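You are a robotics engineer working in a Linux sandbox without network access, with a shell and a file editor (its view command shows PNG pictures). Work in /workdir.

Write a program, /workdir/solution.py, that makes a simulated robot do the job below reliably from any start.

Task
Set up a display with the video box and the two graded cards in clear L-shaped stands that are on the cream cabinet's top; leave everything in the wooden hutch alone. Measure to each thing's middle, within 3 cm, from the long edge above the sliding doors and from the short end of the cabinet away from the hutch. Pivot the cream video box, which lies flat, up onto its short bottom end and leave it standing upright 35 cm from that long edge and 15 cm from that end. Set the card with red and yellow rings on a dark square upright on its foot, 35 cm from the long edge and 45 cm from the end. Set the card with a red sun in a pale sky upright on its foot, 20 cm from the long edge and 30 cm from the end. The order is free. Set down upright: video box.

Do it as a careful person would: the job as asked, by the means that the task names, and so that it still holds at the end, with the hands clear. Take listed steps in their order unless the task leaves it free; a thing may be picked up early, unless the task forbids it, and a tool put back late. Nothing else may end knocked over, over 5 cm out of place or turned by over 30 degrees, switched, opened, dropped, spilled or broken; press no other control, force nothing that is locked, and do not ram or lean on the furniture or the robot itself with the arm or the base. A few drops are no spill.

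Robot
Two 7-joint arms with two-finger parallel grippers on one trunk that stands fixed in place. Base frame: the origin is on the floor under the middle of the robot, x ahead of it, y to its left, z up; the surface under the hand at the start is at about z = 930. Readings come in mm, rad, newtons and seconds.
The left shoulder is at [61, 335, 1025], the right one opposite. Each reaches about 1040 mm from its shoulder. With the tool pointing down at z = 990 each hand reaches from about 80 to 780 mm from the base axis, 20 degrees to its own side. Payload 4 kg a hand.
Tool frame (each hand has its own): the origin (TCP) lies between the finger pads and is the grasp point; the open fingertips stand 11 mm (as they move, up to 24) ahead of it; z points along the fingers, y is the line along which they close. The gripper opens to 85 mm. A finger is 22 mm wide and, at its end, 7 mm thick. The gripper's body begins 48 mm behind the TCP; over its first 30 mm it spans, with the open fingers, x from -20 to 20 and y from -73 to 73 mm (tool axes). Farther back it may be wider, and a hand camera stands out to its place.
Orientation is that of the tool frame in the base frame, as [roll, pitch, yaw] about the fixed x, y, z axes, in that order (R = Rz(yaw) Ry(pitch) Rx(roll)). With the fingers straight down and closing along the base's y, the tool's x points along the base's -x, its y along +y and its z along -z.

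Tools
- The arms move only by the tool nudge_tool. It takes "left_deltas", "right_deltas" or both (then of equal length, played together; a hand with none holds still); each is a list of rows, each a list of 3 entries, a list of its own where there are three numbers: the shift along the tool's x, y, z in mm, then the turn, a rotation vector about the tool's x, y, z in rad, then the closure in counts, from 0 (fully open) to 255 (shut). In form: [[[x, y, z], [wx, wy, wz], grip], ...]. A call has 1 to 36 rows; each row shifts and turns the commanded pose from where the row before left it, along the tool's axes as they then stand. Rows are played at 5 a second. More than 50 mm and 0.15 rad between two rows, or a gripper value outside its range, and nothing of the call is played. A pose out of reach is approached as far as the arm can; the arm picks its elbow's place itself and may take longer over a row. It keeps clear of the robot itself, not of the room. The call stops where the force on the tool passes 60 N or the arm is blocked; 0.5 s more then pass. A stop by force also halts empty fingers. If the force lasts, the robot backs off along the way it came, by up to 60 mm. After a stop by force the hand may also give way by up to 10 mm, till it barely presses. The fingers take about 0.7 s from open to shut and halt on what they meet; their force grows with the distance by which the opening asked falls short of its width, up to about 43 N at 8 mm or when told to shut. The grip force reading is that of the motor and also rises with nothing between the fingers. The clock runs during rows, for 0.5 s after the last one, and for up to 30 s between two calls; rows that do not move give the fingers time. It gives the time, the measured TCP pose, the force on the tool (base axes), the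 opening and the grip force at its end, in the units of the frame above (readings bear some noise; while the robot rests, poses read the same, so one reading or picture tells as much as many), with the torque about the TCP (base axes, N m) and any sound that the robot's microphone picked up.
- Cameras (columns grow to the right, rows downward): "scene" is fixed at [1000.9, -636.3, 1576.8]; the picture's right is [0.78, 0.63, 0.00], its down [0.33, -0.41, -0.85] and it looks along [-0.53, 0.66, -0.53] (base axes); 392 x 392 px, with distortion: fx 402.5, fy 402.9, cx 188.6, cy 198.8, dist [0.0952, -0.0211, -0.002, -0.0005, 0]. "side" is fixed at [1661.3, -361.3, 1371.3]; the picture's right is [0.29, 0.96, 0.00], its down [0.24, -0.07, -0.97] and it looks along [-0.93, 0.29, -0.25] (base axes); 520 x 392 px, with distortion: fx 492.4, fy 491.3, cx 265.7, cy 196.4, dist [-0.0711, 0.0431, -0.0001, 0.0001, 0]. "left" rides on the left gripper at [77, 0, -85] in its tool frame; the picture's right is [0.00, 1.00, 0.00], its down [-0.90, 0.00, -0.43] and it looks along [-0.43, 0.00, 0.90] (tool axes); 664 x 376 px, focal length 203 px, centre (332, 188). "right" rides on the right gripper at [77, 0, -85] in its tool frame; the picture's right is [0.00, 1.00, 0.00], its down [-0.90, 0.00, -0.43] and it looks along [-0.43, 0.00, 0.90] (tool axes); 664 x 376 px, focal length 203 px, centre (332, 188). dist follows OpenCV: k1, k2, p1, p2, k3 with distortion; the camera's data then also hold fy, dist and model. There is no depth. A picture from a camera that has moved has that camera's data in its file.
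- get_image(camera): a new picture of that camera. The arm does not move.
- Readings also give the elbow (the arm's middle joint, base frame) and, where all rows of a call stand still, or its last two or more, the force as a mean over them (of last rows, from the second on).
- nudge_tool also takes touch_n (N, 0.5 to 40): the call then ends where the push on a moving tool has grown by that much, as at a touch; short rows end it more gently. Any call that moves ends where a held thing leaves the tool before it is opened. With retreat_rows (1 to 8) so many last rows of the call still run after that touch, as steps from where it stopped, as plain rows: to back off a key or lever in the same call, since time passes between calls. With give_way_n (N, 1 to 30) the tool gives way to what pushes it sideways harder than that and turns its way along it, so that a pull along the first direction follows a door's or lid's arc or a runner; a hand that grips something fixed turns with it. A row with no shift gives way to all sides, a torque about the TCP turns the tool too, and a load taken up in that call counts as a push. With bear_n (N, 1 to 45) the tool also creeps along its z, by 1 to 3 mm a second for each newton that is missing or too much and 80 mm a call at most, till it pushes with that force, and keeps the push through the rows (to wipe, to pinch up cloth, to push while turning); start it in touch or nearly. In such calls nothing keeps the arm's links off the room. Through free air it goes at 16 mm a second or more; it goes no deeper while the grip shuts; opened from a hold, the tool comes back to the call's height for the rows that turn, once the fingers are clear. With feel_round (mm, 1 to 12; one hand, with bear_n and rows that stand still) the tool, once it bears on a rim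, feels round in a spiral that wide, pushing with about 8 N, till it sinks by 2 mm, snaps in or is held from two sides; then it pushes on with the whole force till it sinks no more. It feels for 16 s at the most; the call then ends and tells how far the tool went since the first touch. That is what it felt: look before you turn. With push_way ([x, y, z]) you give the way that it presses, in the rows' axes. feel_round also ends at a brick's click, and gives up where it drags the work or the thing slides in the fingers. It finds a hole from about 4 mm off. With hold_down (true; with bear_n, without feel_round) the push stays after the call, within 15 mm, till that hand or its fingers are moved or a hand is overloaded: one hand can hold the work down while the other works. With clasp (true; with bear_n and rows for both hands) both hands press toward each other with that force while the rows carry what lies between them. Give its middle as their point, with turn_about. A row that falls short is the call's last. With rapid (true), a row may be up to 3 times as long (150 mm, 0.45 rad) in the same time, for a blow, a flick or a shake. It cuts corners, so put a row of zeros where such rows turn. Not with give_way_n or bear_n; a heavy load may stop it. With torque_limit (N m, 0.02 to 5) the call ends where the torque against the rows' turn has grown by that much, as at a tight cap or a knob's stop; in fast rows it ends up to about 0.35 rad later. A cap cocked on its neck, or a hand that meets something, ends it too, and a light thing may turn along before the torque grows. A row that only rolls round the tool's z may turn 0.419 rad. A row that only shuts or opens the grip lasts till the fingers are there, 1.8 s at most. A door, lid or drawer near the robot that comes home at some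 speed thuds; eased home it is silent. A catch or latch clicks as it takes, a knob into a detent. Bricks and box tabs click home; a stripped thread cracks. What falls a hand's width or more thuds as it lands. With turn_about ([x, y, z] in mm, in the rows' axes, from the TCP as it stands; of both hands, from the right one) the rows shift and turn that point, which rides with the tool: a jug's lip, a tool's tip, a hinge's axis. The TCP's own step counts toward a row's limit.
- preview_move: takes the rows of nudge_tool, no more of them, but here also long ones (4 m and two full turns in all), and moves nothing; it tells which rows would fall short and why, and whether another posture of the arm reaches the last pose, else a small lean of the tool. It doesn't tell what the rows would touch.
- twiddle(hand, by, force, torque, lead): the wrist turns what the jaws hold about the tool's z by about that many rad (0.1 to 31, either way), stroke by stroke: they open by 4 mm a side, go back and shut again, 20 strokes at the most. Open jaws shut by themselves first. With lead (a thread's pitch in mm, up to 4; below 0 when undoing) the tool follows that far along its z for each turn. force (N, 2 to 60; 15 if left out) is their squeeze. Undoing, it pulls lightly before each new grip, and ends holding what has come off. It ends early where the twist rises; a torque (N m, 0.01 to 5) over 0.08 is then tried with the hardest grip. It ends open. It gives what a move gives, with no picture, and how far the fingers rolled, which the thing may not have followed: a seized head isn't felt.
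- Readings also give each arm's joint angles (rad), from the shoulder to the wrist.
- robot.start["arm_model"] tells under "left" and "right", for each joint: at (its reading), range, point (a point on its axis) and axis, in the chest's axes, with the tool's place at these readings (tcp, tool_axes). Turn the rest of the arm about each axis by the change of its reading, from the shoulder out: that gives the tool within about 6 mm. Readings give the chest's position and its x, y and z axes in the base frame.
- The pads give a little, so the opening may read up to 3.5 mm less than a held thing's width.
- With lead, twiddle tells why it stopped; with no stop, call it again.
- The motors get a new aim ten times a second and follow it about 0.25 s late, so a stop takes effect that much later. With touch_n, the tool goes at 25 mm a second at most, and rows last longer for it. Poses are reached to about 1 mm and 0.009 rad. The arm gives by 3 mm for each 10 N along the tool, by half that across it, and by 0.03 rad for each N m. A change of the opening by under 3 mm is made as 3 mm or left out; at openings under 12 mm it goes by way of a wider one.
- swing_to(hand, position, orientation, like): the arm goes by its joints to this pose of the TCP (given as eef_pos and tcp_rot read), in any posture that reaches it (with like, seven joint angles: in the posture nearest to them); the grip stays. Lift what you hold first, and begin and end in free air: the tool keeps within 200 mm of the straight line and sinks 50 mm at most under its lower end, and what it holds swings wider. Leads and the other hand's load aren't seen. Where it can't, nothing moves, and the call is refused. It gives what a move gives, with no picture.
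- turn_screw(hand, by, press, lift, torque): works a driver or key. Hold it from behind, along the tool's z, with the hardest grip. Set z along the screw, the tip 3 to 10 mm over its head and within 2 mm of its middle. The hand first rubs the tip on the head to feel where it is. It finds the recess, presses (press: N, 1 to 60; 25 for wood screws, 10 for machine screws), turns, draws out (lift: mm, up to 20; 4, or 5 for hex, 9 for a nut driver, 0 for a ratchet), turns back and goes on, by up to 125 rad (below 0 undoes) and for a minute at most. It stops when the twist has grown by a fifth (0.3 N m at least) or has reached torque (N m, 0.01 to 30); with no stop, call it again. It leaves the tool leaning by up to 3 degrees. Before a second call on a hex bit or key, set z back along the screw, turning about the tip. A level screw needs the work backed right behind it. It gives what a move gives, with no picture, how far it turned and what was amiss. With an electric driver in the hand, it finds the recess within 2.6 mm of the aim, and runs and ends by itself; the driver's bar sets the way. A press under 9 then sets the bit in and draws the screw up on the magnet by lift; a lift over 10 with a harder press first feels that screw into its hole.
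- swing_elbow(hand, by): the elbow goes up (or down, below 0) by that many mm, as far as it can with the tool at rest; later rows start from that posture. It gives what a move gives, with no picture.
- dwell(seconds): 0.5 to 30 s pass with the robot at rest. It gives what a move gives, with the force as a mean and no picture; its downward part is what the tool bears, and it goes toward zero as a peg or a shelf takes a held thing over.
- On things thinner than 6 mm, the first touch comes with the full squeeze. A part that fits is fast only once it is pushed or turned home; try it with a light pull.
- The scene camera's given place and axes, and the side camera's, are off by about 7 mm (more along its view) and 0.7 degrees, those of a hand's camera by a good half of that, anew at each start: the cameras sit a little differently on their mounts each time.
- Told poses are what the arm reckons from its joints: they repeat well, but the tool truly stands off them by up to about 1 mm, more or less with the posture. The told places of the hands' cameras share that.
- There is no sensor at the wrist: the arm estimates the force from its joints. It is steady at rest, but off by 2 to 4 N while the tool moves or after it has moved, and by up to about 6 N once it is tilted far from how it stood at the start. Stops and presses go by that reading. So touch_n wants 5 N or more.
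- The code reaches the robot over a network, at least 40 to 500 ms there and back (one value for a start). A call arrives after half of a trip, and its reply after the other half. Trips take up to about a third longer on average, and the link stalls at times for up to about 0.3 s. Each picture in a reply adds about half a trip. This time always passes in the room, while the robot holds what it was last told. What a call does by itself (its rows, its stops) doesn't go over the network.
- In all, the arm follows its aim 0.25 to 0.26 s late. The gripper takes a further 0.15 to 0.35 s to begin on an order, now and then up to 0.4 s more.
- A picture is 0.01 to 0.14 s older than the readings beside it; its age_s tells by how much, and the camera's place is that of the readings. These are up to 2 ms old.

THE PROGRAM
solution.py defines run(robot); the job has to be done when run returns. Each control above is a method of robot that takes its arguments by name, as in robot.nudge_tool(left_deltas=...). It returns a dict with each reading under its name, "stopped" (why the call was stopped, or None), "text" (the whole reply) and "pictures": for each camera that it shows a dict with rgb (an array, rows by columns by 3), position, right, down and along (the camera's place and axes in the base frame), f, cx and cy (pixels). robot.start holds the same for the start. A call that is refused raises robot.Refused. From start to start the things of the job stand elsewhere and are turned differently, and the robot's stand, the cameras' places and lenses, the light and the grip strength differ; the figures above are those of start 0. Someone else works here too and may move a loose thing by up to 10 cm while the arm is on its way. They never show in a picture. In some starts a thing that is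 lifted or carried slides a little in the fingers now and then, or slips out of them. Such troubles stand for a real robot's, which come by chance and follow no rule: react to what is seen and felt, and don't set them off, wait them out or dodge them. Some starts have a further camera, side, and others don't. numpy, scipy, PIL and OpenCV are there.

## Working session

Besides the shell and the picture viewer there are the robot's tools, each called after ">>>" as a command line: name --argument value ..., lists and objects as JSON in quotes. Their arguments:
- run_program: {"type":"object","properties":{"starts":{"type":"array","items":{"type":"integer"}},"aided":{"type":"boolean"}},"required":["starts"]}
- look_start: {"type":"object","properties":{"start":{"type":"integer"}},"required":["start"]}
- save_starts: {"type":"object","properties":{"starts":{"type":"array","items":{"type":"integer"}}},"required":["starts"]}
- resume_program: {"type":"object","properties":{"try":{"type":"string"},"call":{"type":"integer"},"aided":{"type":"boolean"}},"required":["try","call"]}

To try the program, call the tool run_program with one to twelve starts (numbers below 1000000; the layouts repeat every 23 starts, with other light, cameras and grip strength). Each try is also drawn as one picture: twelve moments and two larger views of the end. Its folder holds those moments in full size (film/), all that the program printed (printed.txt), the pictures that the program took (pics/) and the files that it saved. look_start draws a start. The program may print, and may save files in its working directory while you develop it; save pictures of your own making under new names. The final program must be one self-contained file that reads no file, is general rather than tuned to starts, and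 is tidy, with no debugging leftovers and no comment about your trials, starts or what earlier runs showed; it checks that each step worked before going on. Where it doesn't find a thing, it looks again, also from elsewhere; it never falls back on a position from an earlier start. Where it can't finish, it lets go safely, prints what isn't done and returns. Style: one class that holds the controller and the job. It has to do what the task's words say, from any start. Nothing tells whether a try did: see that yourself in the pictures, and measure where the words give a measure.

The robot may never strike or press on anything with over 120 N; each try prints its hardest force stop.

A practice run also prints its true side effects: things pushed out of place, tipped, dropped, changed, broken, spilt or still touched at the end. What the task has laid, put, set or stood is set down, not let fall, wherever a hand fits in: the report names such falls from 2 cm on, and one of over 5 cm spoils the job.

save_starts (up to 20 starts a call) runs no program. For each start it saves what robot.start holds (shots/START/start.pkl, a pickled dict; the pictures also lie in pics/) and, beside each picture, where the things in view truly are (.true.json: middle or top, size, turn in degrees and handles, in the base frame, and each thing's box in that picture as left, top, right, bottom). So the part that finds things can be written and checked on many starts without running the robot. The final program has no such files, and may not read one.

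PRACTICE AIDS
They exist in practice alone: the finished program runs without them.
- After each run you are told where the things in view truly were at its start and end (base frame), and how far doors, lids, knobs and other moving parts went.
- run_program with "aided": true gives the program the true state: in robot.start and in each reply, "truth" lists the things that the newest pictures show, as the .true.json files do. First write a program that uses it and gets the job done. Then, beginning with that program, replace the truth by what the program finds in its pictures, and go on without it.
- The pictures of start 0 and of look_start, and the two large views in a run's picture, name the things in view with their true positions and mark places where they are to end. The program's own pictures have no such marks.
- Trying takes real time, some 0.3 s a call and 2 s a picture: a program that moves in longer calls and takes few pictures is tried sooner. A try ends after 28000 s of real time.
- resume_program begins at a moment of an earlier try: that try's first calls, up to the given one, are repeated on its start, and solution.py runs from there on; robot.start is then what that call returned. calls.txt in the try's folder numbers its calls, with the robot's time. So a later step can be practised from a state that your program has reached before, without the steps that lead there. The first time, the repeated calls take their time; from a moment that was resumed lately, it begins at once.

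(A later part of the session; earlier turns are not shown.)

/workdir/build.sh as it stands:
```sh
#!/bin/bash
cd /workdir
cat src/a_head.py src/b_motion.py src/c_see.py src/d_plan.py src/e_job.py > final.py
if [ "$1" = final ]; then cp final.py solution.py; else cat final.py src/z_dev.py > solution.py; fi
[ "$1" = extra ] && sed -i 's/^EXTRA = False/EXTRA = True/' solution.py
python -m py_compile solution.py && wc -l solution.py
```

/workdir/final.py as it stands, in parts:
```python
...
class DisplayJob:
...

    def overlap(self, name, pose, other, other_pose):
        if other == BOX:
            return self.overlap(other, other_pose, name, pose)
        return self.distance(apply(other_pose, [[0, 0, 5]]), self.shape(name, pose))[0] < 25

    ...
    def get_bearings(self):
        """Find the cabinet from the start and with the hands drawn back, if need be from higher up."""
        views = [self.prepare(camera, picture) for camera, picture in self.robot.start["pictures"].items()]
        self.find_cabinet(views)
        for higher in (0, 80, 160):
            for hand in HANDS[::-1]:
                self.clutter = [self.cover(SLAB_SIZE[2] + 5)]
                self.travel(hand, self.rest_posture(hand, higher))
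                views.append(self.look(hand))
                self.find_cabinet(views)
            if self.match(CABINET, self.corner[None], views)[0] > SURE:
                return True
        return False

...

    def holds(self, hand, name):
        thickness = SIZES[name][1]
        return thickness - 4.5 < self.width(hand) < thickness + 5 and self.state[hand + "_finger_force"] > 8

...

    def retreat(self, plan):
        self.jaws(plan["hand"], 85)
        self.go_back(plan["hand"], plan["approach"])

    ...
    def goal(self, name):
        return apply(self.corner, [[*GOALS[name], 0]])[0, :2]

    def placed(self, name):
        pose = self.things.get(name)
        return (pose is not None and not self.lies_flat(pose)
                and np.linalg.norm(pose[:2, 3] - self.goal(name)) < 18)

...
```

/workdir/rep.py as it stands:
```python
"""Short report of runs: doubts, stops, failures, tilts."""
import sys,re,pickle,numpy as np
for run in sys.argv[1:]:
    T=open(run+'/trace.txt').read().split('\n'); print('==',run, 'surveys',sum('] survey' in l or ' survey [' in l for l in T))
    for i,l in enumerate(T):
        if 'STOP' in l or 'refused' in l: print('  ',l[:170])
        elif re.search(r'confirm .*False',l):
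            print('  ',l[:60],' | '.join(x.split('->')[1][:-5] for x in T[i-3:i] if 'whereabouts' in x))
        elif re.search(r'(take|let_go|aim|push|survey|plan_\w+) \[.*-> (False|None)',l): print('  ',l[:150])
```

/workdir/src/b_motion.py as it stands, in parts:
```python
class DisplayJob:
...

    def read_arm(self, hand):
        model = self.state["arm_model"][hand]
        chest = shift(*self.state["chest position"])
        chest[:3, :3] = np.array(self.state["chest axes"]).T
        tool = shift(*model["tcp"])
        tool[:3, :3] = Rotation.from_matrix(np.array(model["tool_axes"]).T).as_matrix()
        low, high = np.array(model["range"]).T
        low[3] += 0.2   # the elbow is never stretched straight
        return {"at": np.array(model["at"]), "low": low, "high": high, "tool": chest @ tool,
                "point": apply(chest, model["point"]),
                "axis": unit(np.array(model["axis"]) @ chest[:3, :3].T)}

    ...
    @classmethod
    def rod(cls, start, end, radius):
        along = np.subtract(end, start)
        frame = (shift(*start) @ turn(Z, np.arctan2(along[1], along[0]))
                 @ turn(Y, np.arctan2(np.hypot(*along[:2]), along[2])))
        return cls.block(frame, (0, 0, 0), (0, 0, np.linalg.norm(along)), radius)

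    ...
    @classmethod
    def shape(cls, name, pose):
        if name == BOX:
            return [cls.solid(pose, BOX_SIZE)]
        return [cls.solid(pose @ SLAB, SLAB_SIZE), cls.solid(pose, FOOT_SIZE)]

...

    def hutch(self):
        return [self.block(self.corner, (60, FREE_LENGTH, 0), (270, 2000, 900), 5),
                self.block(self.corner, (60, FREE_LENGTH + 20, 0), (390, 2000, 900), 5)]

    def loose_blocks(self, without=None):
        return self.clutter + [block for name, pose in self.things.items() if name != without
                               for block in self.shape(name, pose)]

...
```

```bash
cd /workdir && python rep.py runs/013_start*; cat runs/013_start*/printed.txt; grep -v whereabouts runs/013_start121/trace.txt | cut -c1-190
```

```text
== runs/013_start118 surveys 2
   [81s #32] survey [] -> None (219s)
      STOP 53 nudge_tool stopped in row 4 (right hand): the force on the tool changed by as much as was a /pivot:video box/set_down:right
      STOP 54 nudge_tool stopped in row 4 (right hand): the force on the tool changed by as much as was a /pivot:video box/set_down:right
      STOP 94 nudge_tool stopped in row 5 (left hand): the force on the tool changed by as much as was as /carry:sun card/set_down:left
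      STOP 95 nudge_tool stopped in row 4 (left hand): the force on the tool changed by as much as was as /carry:sun card/set_down:left
   [373s #144] survey [] -> None (217s)
== runs/013_start121 surveys 2
   [69s #34] survey [] -> None (207s)
      STOP 55 nudge_tool stopped in row 5 (right hand): the force on the tool changed by as much as was a /pivot:video box/set_down:right
      STOP 56 nudge_tool stopped in row 5 (right hand): the force on the tool changed by as much as was a /pivot:video box/set_down:right
      STOP 99 nudge_tool stopped in row 7 (left hand): the force on the tool changed by as much as was as /carry:sun card/set_down:left
   [345s #158] survey [] -> None (208s)
== runs/013_start134 surveys 3
   [74s #33] survey [] -> None (224s)
      STOP 53 nudge_tool stopped in row 4 (right hand): the force on the tool changed by as much as was a /pivot:video box/set_down:right
      STOP 54 nudge_tool stopped in row 4 (right hand): the force on the tool changed by as much as was a /pivot:video box/set_down:right
   [228s #96]   confirm ['sun card'] -> False (5s)  0.32 / 0.22 at [ 671. -141.] |  0.14 / 0.35 at [503. 153.] |  0.44 / 0.22 at [520.  19.]
   [299s #127] survey [] -> None (224s)
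   [421s #174] survey [] -> None (208s)
== runs/013_start135 surveys 3
   [69s #32] survey [] -> None (208s)
      STOP 53 nudge_tool stopped in row 4 (right hand): the force on the tool changed by as much as was a /pivot:video box/set_down:right
      STOP 54 nudge_tool stopped in row 4 (right hand): the force on the tool changed by as much as was a /pivot:video box/set_down:right
   [347s #154] survey [] -> None (169s)
   [462s #203] survey [] -> None (220s)
== runs/013_start136 surveys 3
   [68s #30] survey [] -> None (198s)
   [121s #40]   confirm ['video box'] -> False (5s)  0.54 / 0.26 at [ 324. -225.] |  0.01 / 0.49 at [466.  76.] |  0.41 / 0.30 at [744.   2.]
   [197s #73] survey [] -> None (246s)
      STOP 94 nudge_tool stopped in row 5 (right hand): the force on the tool changed by as much as was a /pivot:video box/set_down:right
      STOP 95 nudge_tool stopped in row 4 (right hand): the force on the tool changed by as much as was a /pivot:video box/set_down:right
   [335s #122] plan_carry ['sun card'] -> None (0s)
   [475s #188] survey [] -> None (255s)
== runs/013_start137 surveys 3
   [73s #32] survey [] -> None (222s)
      STOP 48 nudge_tool stopped in row 6 (left hand): the force on the tool changed by as much as was as /pivot:video box/set_down:left
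      STOP 49 nudge_tool stopped in row 5 (left hand): the force on the tool changed by as much as was as /pivot:video box/set_down:left
   [146s #53]   confirm ['video box'] -> False (4s)  0.36 / 0.21 at [ 473. -144.] |  0.47 / 0.27 at [395.  48.] |  0.10 / 0.22 at [ 615. -136.]
   [200s #80] survey [] -> None (196s)
      STOP 142 nudge_tool stopped in row 5 (left hand): the force on the tool changed by as much as was as /carry:rings card/set_down:left
      STOP 143 nudge_tool stopped in row 5 (left hand): the force on the tool changed by as much as was as /carry:rings card/set_down:left
   [431s #177] survey [] -> None (220s)
[0s #0]   find_cabinet [] -> None (4s)
[7s #3]   find_cabinet [] -> None (4s)
[14s #6]   find_cabinet [] -> None (5s)
[14s #6] get_bearings [] -> True (54s)
[69s #34]   find_cabinet [] -> None (11s)
[69s #34] survey [] -> None (207s)
        corner [ 400.1 -244.9] 0.0 {'video box': ([460.0, -66.0, 943.0], -90, 'flat'), 'rings card': ([618.0, 216.0, 930.0], -88, ''), 'sun card': ([860.0, 263.0, 930.0], -72, '')} [([904.0,
[69s #34] plan_pivot [] -> right cost 2.59 (3s)
[122s #44]   confirm ['video box'] -> True (4s)
[128s #48]   confirm ['video box'] -> True (4s)
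[131s #51]   confirm ['video box'] -> True (4s)
[135s #52]   take ['right', 'video box'] -> True p=[370.3, -35.6, 943.4] F=[1.1, -0.3, -0.7] w=25.2 g=22.4 (9s)
   STOP 55 nudge_tool stopped in row 5 (right hand): the force on the tool changed by as much as was a /pivot:video box/set_down:right
   STOP 56 nudge_tool stopped in row 5 (right hand): the force on the tool changed by as much as was a /pivot:video box/set_down:right
[150s #56]   set_down ['right'] -> None p=[527.2, -47.6, 1114.1] F=[-0.2, 0.0, -2.3] w=25.2 g=22.3 (10s)
[154s #58]   let_go ['right', 'video box'] -> True p=[498.2, -41.5, 1199.2] F=[0.6, -1.5, -1.2] w=85.2 g=0.0 (13s)
[154s #60]   confirm ['video box'] -> True (4s)
[154s #60] pivot ['right', 'video box'] -> True p=[498.2, -41.5, 1199.2] F=[0.6, -1.5, -1.2] w=85.2 g=0.0 (241s)
[154s #60] plan_carry ['video box'] -> right cost 0.42 (2s)
[159s #63]   confirm ['video box'] -> True (4s)
[163s #67]   confirm ['video box'] -> True (4s)
[166s #70]   confirm ['video box'] -> True (6s)
[170s #71]   take ['right', 'video box'] -> True p=[540.4, -50.5, 1092.3] F=[-1.1, -0.3, 1.8] w=27.2 g=22.1 (9s)
[179s #73]   set_down ['right'] -> None p=[732.3, -92.1, 1092.4] F=[-2.1, -0.5, 0.8] w=27.2 g=22.4 (6s)
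[184s #75]   let_go ['right', 'video box'] -> True p=[687.1, -83.9, 1168.5] F=[-0.5, 0.2, 0.0] w=84.8 g=0.0 (13s)
[184s #77]   confirm ['video box'] -> True (3s)
[184s #77] carry ['right', 'video box'] -> True p=[687.1, -83.9, 1168.5] F=[-0.5, 0.2, 0.0] w=84.8 g=0.0 (100s)
[184s #77] plan_carry ['sun card'] -> left cost 5.18 (4s)
[200s #84]   confirm ['sun card'] -> True (4s)
[204s #88]   confirm ['sun card'] -> True (3s)
[207s #91]   confirm ['sun card'] -> True (4s)
[213s #92]   take ['left', 'sun card'] -> True p=[873.0, 248.0, 1039.6] F=[2.9, 0.3, 1.8] w=6.0 g=21.6 (15s)
[221s #96]     take ['left', 'sun card'] -> True p=[874.2, 249.1, 1038.7] F=[2.1, -1.9, 1.5] w=6.0 g=22.0 (7s)
[221s #96]   take_afresh ['left', 'sun card'] -> True p=[874.2, 249.1, 1038.7] F=[2.1, -1.9, 1.5] w=6.0 g=22.0 (21s)
   STOP 99 nudge_tool stopped in row 7 (left hand): the force on the tool changed by as much as was as /carry:sun card/set_down:left
[236s #100]   set_down ['left'] -> None p=[587.2, 39.6, 1042.2] F=[3.4, -1.0, 11.2] w=6.0 g=21.8 (12s)
[241s #102]   let_go ['left', 'sun card'] -> True p=[517.1, 3.4, 1081.5] F=[4.9, -0.4, 0.0] w=85.2 g=0.1 (13s)
[241s #104]   confirm ['sun card'] -> True (4s)
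[241s #104] carry ['left', 'sun card'] -> True p=[517.1, 3.4, 1081.5] F=[4.9, -0.4, 0.0] w=85.2 g=0.1 (175s)
[241s #104] plan_carry ['rings card'] -> right cost 2.12 (2s)
[260s #113]   confirm ['rings card'] -> True (4s)
[264s #117]   confirm ['rings card'] -> True (4s)
[267s #120]   confirm ['rings card'] -> True (4s)
[272s #121]   take ['right', 'rings card'] -> True p=[627.6, 200.8, 1039.5] F=[0.1, 0.8, 1.3] w=6.0 g=21.7 (11s)
[281s #123]   set_down ['right'] -> None p=[743.7, 188.0, 1039.7] F=[0.1, -0.9, 2.6] w=6.0 g=21.8 (6s)
[286s #125]   let_go ['right', 'rings card'] -> True p=[699.0, 140.4, 1098.9] F=[0.1, -0.7, -1.6] w=85.2 g=0.0 (11s)
[286s #127]   confirm ['rings card'] -> True (4s)
[286s #127] carry ['right', 'rings card'] -> True p=[699.0, 140.4, 1098.9] F=[0.1, -0.7, -1.6] w=85.2 g=0.0 (130s)
[345s #158]   find_cabinet [] -> None (8s)
[345s #158] survey [] -> None (208s)
        corner [ 401.5 -246. ] 0.2 {'video box': ([755.0, -96.0, 1025.0], -9, ''), 'rings card': ([753.0, 203.0, 930.0], -143, ''), 'sun card': ([597.0, 55.0, 930.0], -158, '')} [([903.0, 49
```

View /workdir/runs/013_start121/film.png

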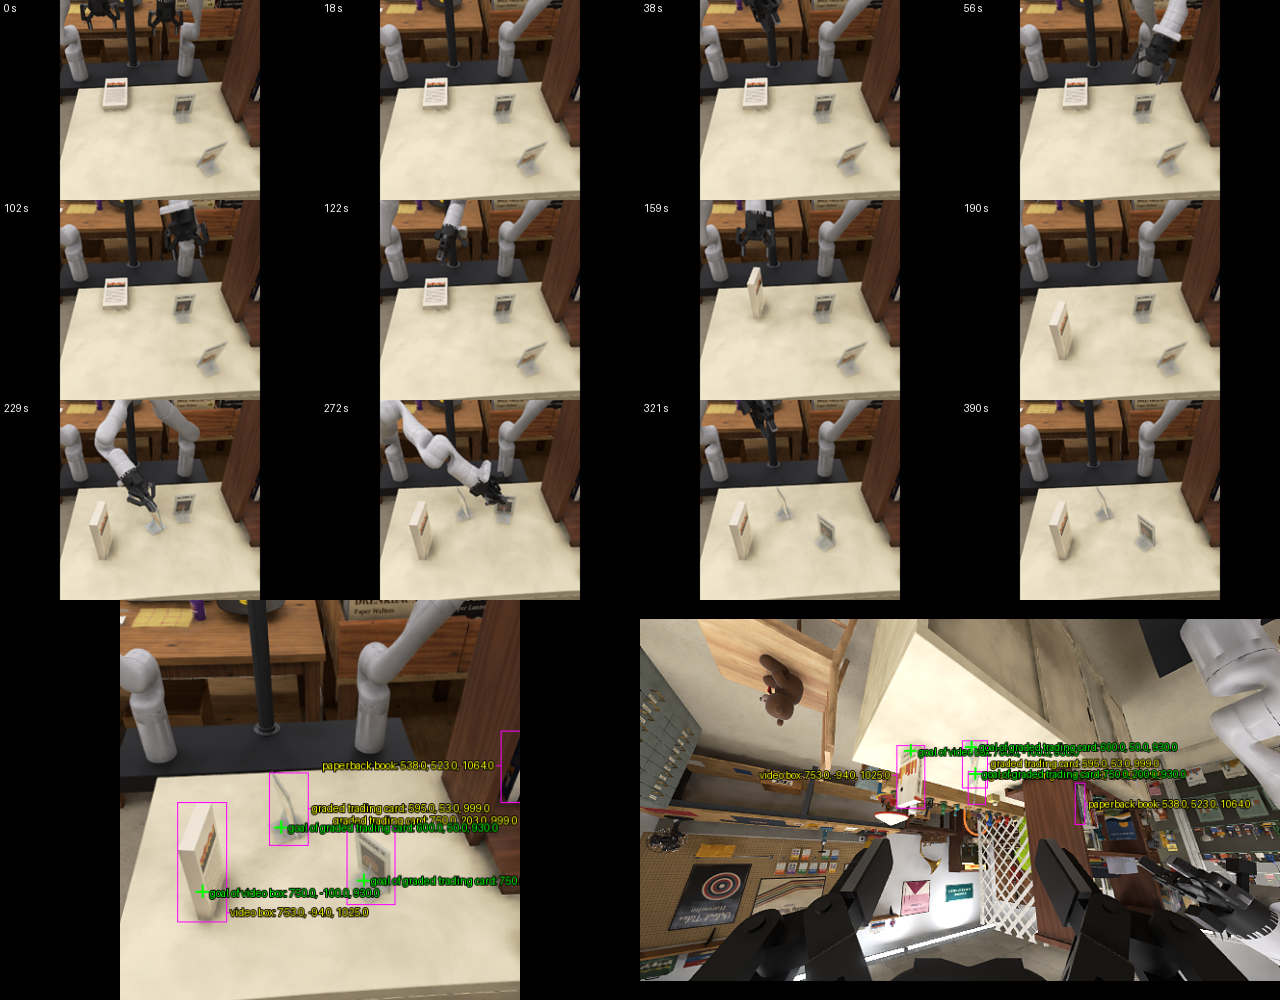

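```bash
cd /workdir && grep -v -E 'whereabouts|confirm .*True|find_cab' runs/013_start135/trace.txt | cut -c1-230; echo; grep  -E 'corner|False' runs/013_start137/trace.txt runs/013_start136/trace.txt runs/013_start134/trace.txt | cut -c15-260
```

```text
[15s #6] get_bearings [] -> True (48s)
[69s #32] survey [] -> None (208s)
        corner [ 304.6 -300.6] 0.2 {'video box': ([357.0, -116.0, 943.0], -89, 'flat'), 'rings card': ([542.0, 125.0, 930.0], 142, ''), 'sun card': ([707.0, 11.0, 930.0], -160, '')} [([766.0, 288.0], [60.0, 65.0]), ([331.0, 479.0]
[69s #32] plan_pivot [] -> right cost 3.31 (2s)
[131s #50]   take ['right', 'video box'] -> True p=[275.9, -117.5, 942.8] F=[-0.4, -4.6, -1.0] w=25.3 g=42.3 (12s)
   STOP 53 nudge_tool stopped in row 4 (right hand): the force on the tool changed by as much as was a /pivot:video box/set_down:right
   STOP 54 nudge_tool stopped in row 4 (right hand): the force on the tool changed by as much as was a /pivot:video box/set_down:right
[145s #54]   set_down ['right'] -> None p=[457.9, -100.8, 1108.4] F=[0.7, -2.0, -0.3] w=24.4 g=38.5 (9s)
[150s #56]   let_go ['right', 'video box'] -> True p=[397.6, -69.2, 1166.4] F=[0.1, -2.3, -1.1] w=85.1 g=0.1 (11s)
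[150s #58] pivot ['right', 'video box'] -> True p=[397.6, -69.2, 1166.4] F=[0.1, -2.3, -1.1] w=85.1 g=0.1 (217s)
[150s #58] plan_carry ['video box'] -> left cost 0.55 (1s)
[184s #75]   take ['left', 'video box'] -> True p=[442.2, -90.3, 1093.1] F=[-0.8, 1.5, 0.2] w=24.4 g=43.7 (11s)
[193s #77]   set_down ['left'] -> None p=[639.0, -142.0, 1093.1] F=[-0.3, 0.8, 3.5] w=24.4 g=44.3 (6s)
[198s #79]   let_go ['left', 'video box'] -> True p=[599.7, -120.6, 1166.9] F=[0.7, 0.5, -1.6] w=84.7 g=0.1 (12s)
[198s #81] carry ['left', 'video box'] -> True p=[599.7, -120.6, 1166.9] F=[0.7, 0.5, -1.6] w=84.7 g=0.1 (143s)
[198s #81] plan_carry ['sun card'] -> right cost 2.15 (1s)
[227s #97]   take ['right', 'sun card'] -> True p=[699.4, -0.7, 1038.6] F=[1.1, -1.0, -0.9] w=5.9 g=43.3 (11s)
[241s #100]   set_down ['right'] -> None p=[491.1, 5.0, 1038.5] F=[2.4, -2.5, 3.3] w=5.9 g=43.0 (6s)
[246s #102]   let_go ['right', 'sun card'] -> True p=[456.3, 37.5, 1113.1] F=[0.7, -2.5, -0.7] w=84.7 g=0.1 (12s)
[246s #104] carry ['right', 'sun card'] -> True p=[456.3, 37.5, 1113.1] F=[0.7, -2.5, -0.7] w=84.7 g=0.1 (144s)
[246s #104] plan_carry ['rings card'] -> left cost 0.62 (3s)
[288s #124]   take ['left', 'rings card'] -> True p=[532.8, 121.3, 1038.6] F=[-0.5, 1.3, 0.9] w=5.9 g=43.0 (9s)
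[294s #126]   set_down ['left'] -> None p=[643.7, 147.2, 1039.1] F=[0.9, 2.5, 2.8] w=5.9 g=43.5 (6s)
[299s #128]   let_go ['left', 'rings card'] -> True p=[616.4, 148.9, 1123.7] F=[-0.4, 1.3, -1.0] w=84.5 g=0.1 (10s)
[299s #130] carry ['left', 'rings card'] -> True p=[616.4, 148.9, 1123.7] F=[-0.4, 1.3, -1.0] w=84.5 g=0.1 (137s)
[347s #154] survey [] -> None (169s)
        corner [ 292.9 -292.9] 0.0 {'video box': ([661.0, -150.0, 1025.0], -30, ''), 'rings card': ([656.0, 148.0, 930.0], 143, ''), 'sun card': ([502.0, 8.0, 930.0], 124, '')} [([762.0, 286.0], [65.0, 65.0]), ([322.0, 509.0], [35
[347s #154] plan_carry ['video box'] -> right cost 0.56 (3s)
[398s #168]   take ['right', 'video box'] -> True p=[645.0, -141.0, 1092.9] F=[0.2, -1.2, 1.3] w=25.3 g=36.2 (9s)
[404s #170]   set_down ['right'] -> None p=[627.9, -133.5, 1092.8] F=[-0.5, -2.1, 2.8] w=25.3 g=36.2 (9s)
[410s #172]   let_go ['right', 'video box'] -> True p=[589.2, -110.9, 1168.8] F=[1.0, -1.8, -1.1] w=84.5 g=0.0 (18s)
[410s #174] carry ['right', 'video box'] -> True p=[589.2, -110.9, 1168.8] F=[1.0, -1.8, -1.1] w=84.5 g=0.0 (161s)
[462s #203] survey [] -> None (220s)
        corner [ 291.5 -290.4] -0.4 {'video box': ([641.0, -139.0, 1025.0], -31, ''), 'rings card': ([657.0, 149.0, 930.0], 142, ''), 'sun card': ([503.0, 7.0, 930.0], 121, '')} [([762.0, 288.0], [70.0, 70.0]), ([326.0, 491.0], [1

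137/trace.txt:        corner [ 294.4 -349.6] -0.3 {'video box': ([357.0, -174.0, 943.0], -90, 'flat'), 'rings card': ([411.0, 73.0, 930.0], -46, ''), 'sun card': ([618.0, -39.0, 930.0], 51, '')} [([804.0, 354.0], [60.0, 90.0]), ([327.0, 409.0], [
137/trace.txt:[146s #53]   confirm ['video box'] -> False (4s)
137/trace.txt:        corner [ 294.4 -349.6] -0.3 {'video box': ([470.0, -179.0, 1025.0], -90, ''), 'rings card': ([411.0, 73.0, 930.0], -46, ''), 'sun card': ([618.0, -39.0, 930.0], 51, '')} [([804.0, 354.0], [60.0, 90.0]), ([327.0, 409.0], [145
137/trace.txt:[146s #53] pivot ['left', 'video box'] -> False p=[467.9, -134.4, 1175.5] F=[-2.4, -1.9, 1.9] w=84.6 g=0.3 (197s)
137/trace.txt:        corner [ 292.  -348.5] -0.5 {'video box': ([470.0, -170.0, 1025.0], -89, ''), 'rings card': ([411.0, 75.0, 930.0], -47, ''), 'sun card': ([620.0, -35.0, 930.0], 47, '')} [([802.0, 368.0], [110.0, 65.0]), ([440.0, -161.0], [4
137/trace.txt:        corner [ 293.9 -350. ] -0.4 {'video box': ([646.0, -196.0, 1025.0], -170, ''), 'rings card': ([643.0, 99.0, 930.0], -28, ''), 'sun card': ([493.0, -55.0, 930.0], 47, '')} [([803.0, 355.0], [95.0, 65.0]), ([329.0, 421.0], [35
136/trace.txt:        corner [ 302.2 -299.5] 0.2 {'video box': ([365.0, -119.0, 943.0], -90, 'flat'), 'rings card': ([520.0, 90.0, 930.0], 32, ''), 'sun card': ([719.0, 9.0, 930.0], -63, '')} [([801.0, 379.0], [90.0, 70.0]), ([328.0, 472.0], [35.
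136/trace.txt:[121s #40]   confirm ['video box'] -> False (5s)
136/trace.txt:        corner [ 302.2 -299.5] 0.2 {'video box': ([365.0, -119.0, 943.0], -90, 'flat'), 'rings card': ([520.0, 90.0, 930.0], 32, ''), 'sun card': ([719.0, 9.0, 930.0], -63, '')} [([801.0, 379.0], [90.0, 70.0]), ([328.0, 472.0], [35.
136/trace.txt:[121s #40] pivot ['right', 'video box'] -> False p=[309.3, -149.8, 1082.9] F=[1.9, -4.2, -0.9] w=85.1 g=0.1 (127s)
136/trace.txt:        corner [ 302.5 -299.6] 0.2 {'video box': ([364.0, -118.0, 943.0], -90, 'flat'), 'rings card': ([462.0, 73.0, 930.0], 34, ''), 'sun card': ([720.0, 10.0, 930.0], -63, '')} [([804.0, 376.0], [85.0, 65.0]), ([328.0, 480.0], [10
136/trace.txt:        corner [ 304.5 -299.4] 0.4 {'video box': ([648.0, -149.0, 1025.0], -31, ''), 'rings card': ([651.0, 152.0, 930.0], 32, ''), 'sun card': ([505.0, -4.0, 930.0], -41, '')} [([803.0, 373.0], [85.0, 65.0]), ([328.0, 482.0], [100.
134/trace.txt:        corner [ 297.5 -299.6] 0.0 {'video box': ([360.0, -119.0, 943.0], -91, 'flat'), 'rings card': ([535.0, 109.0, 930.0], -9, ''), 'sun card': ([595.0, -26.0, 930.0], -71, '')} [([804.0, 224.0], [75.0, 60.0]), ([326.0, 509.0], [
134/trace.txt:[228s #96]   confirm ['sun card'] -> False (5s)
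134/trace.txt:        corner [ 297.5 -299.6] 0.0 {'video box': ([648.0, -150.0, 1025.0], -11, ''), 'rings card': ([535.0, 109.0, 930.0], -9, ''), 'sun card': ([499.0, 1.0, 930.0], -71, '')} [([804.0, 224.0], [75.0, 60.0]), ([326.0, 509.0], [45.0,
134/trace.txt:[228s #96] carry ['left', 'sun card'] -> False p=[502.1, 60.8, 1113.4] F=[-0.1, 0.4, -1.0] w=84.8 g=0.0 (113s)
134/trace.txt:        corner [ 296.9 -297.1] -0.3 {'video box': ([652.0, -152.0, 1025.0], -10, ''), 'rings card': ([485.0, 171.0, 930.0], -10, ''), 'sun card': ([499.0, -3.0, 930.0], -72, '')} [([804.0, 229.0], [75.0, 65.0])]
134/trace.txt:        corner [ 298.8 -298.5] -0.2 {'video box': ([653.0, -153.0, 1025.0], -11, ''), 'rings card': ([646.0, 151.0, 930.0], -7, ''), 'sun card': ([499.0, -3.0, 930.0], -74, '')} [([805.0, 224.0], [75.0, 65.0])]
```

```bash
cd /workdir && python - <<'E'
def sub(p,old,new):
    s=open(p).read(); assert s.count(old)==1,(p,old); open(p,'w').write(s.replace(old,new))
sub('src/c_see.py','"""Find the cabinet from the start and with the hands drawn back, if need be from higher up."""','"""Find the cabinet in the first pictures and from the drawn-back hands, if need be from higher up."""')
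sub('rep.py',"if 'STOP' in l or","if ('STOP' in l and 'set_down' not in l) or")
sub('rep.py',"(take|let_go|aim|push|survey|plan_\\w+)","(take|let_go|aim|push|plan_\\w+)")
E
./build.sh; cat > lint.py <<'E'
import ast,re,collections
s=open('final.py').read(); t=ast.parse(s)
words=collections.Counter(re.findall(r'\w+',s))
for n in ast.walk(t):
    if isinstance(n,ast.FunctionDef):
        if words[n.name]<2: print('unused def',n.name)
        st=[x.id for x in ast.walk(n) if isinstance(x,ast.Name) and isinstance(x.ctx,ast.Store)]+[a.arg for a in n.args.args]
        ld={x.id for x in ast.walk(n) if isinstance(x,ast.Name) and isinstance(x.ctx,ast.Load)}
        for v in set(st)-ld-{'_','self','cls'}: print('unused var',n.name,v)
        if not ast.get_docstring(n): print('nodoc',n.name,end='; ')
print()
for n in t.body:
    if isinstance(n,ast.Assign):
        for x in ast.walk(n.targets[0]):
            if isinstance(x,ast.Name) and words[x.id]<2: print('unused const',x.id)
print(max(map(len,s.split('\n'))), len(s.split('\n')), len(s))
E
python lint.py; grep -n -i -E 'trial|start [0-9]|earlier|debug|truth|aided|open\(' final.py
```

```text
1153 solution.py
nodoc unit; nodoc wrap; nodoc heading; nodoc run; unused def __init__
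nodoc __init__; nodoc read_arm; nodoc rod; nodoc shape; nodoc hutch; nodoc loose_blocks; nodoc tool; nodoc joints; nodoc width; nodoc look; nodoc overlap; nodoc lies_flat; nodoc middle; nodoc easiest; nodoc holds; nodoc retreat; nodoc goal; nodoc placed; nodoc missing; nodoc free; nodoc blur; 
120 1056 56458
```

```bash
cd /workdir && python - <<'E'
def sub(p,old,new):
    s=open(p).read(); assert s.count(old)==1,(p,old); open(p,'w').write(s.replace(old,new))
def doc(p,head,text): sub(p,head+'\n',head+'\n        """'+text+'"""\n')
b,c,d,e=('src/'+n+'.py' for n in ('b_motion','c_see','d_plan','e_job'))
doc(b,'    def read_arm(self, hand):',"An arm's joints and tool in the base frame, at the readings that its model is given for.")
doc(b,'    def rod(cls, start, end, radius):',"A round bar between two points.")
doc(b,'    def shape(cls, name, pose):',"The blocks that a thing takes up at a pose.")
doc(b,'    def hutch(self):',"The hutch's side wall, and its deeper shelves behind that.")
doc(b,'    def loose_blocks(self, without=None):',"All that stands on the top, but for one thing.")
doc(c,'    def overlap(self, name, pose, other, other_pose):',"Whether two things would stand in each other at these poses.")
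doc(e,'    def holds(self, hand, name):',"Whether the fingers press on something as thick as this thing.")
doc(e,'    def retreat(self, plan):',"Open the fingers and leave by the way that they came.")
doc(e,'    def placed(self, name):',"Whether a thing is known to stand well within the allowed distance of its goal.")
E
./build.sh; python lint.py | tail -1
```

```text
1162 solution.py
120 1065 57113
```

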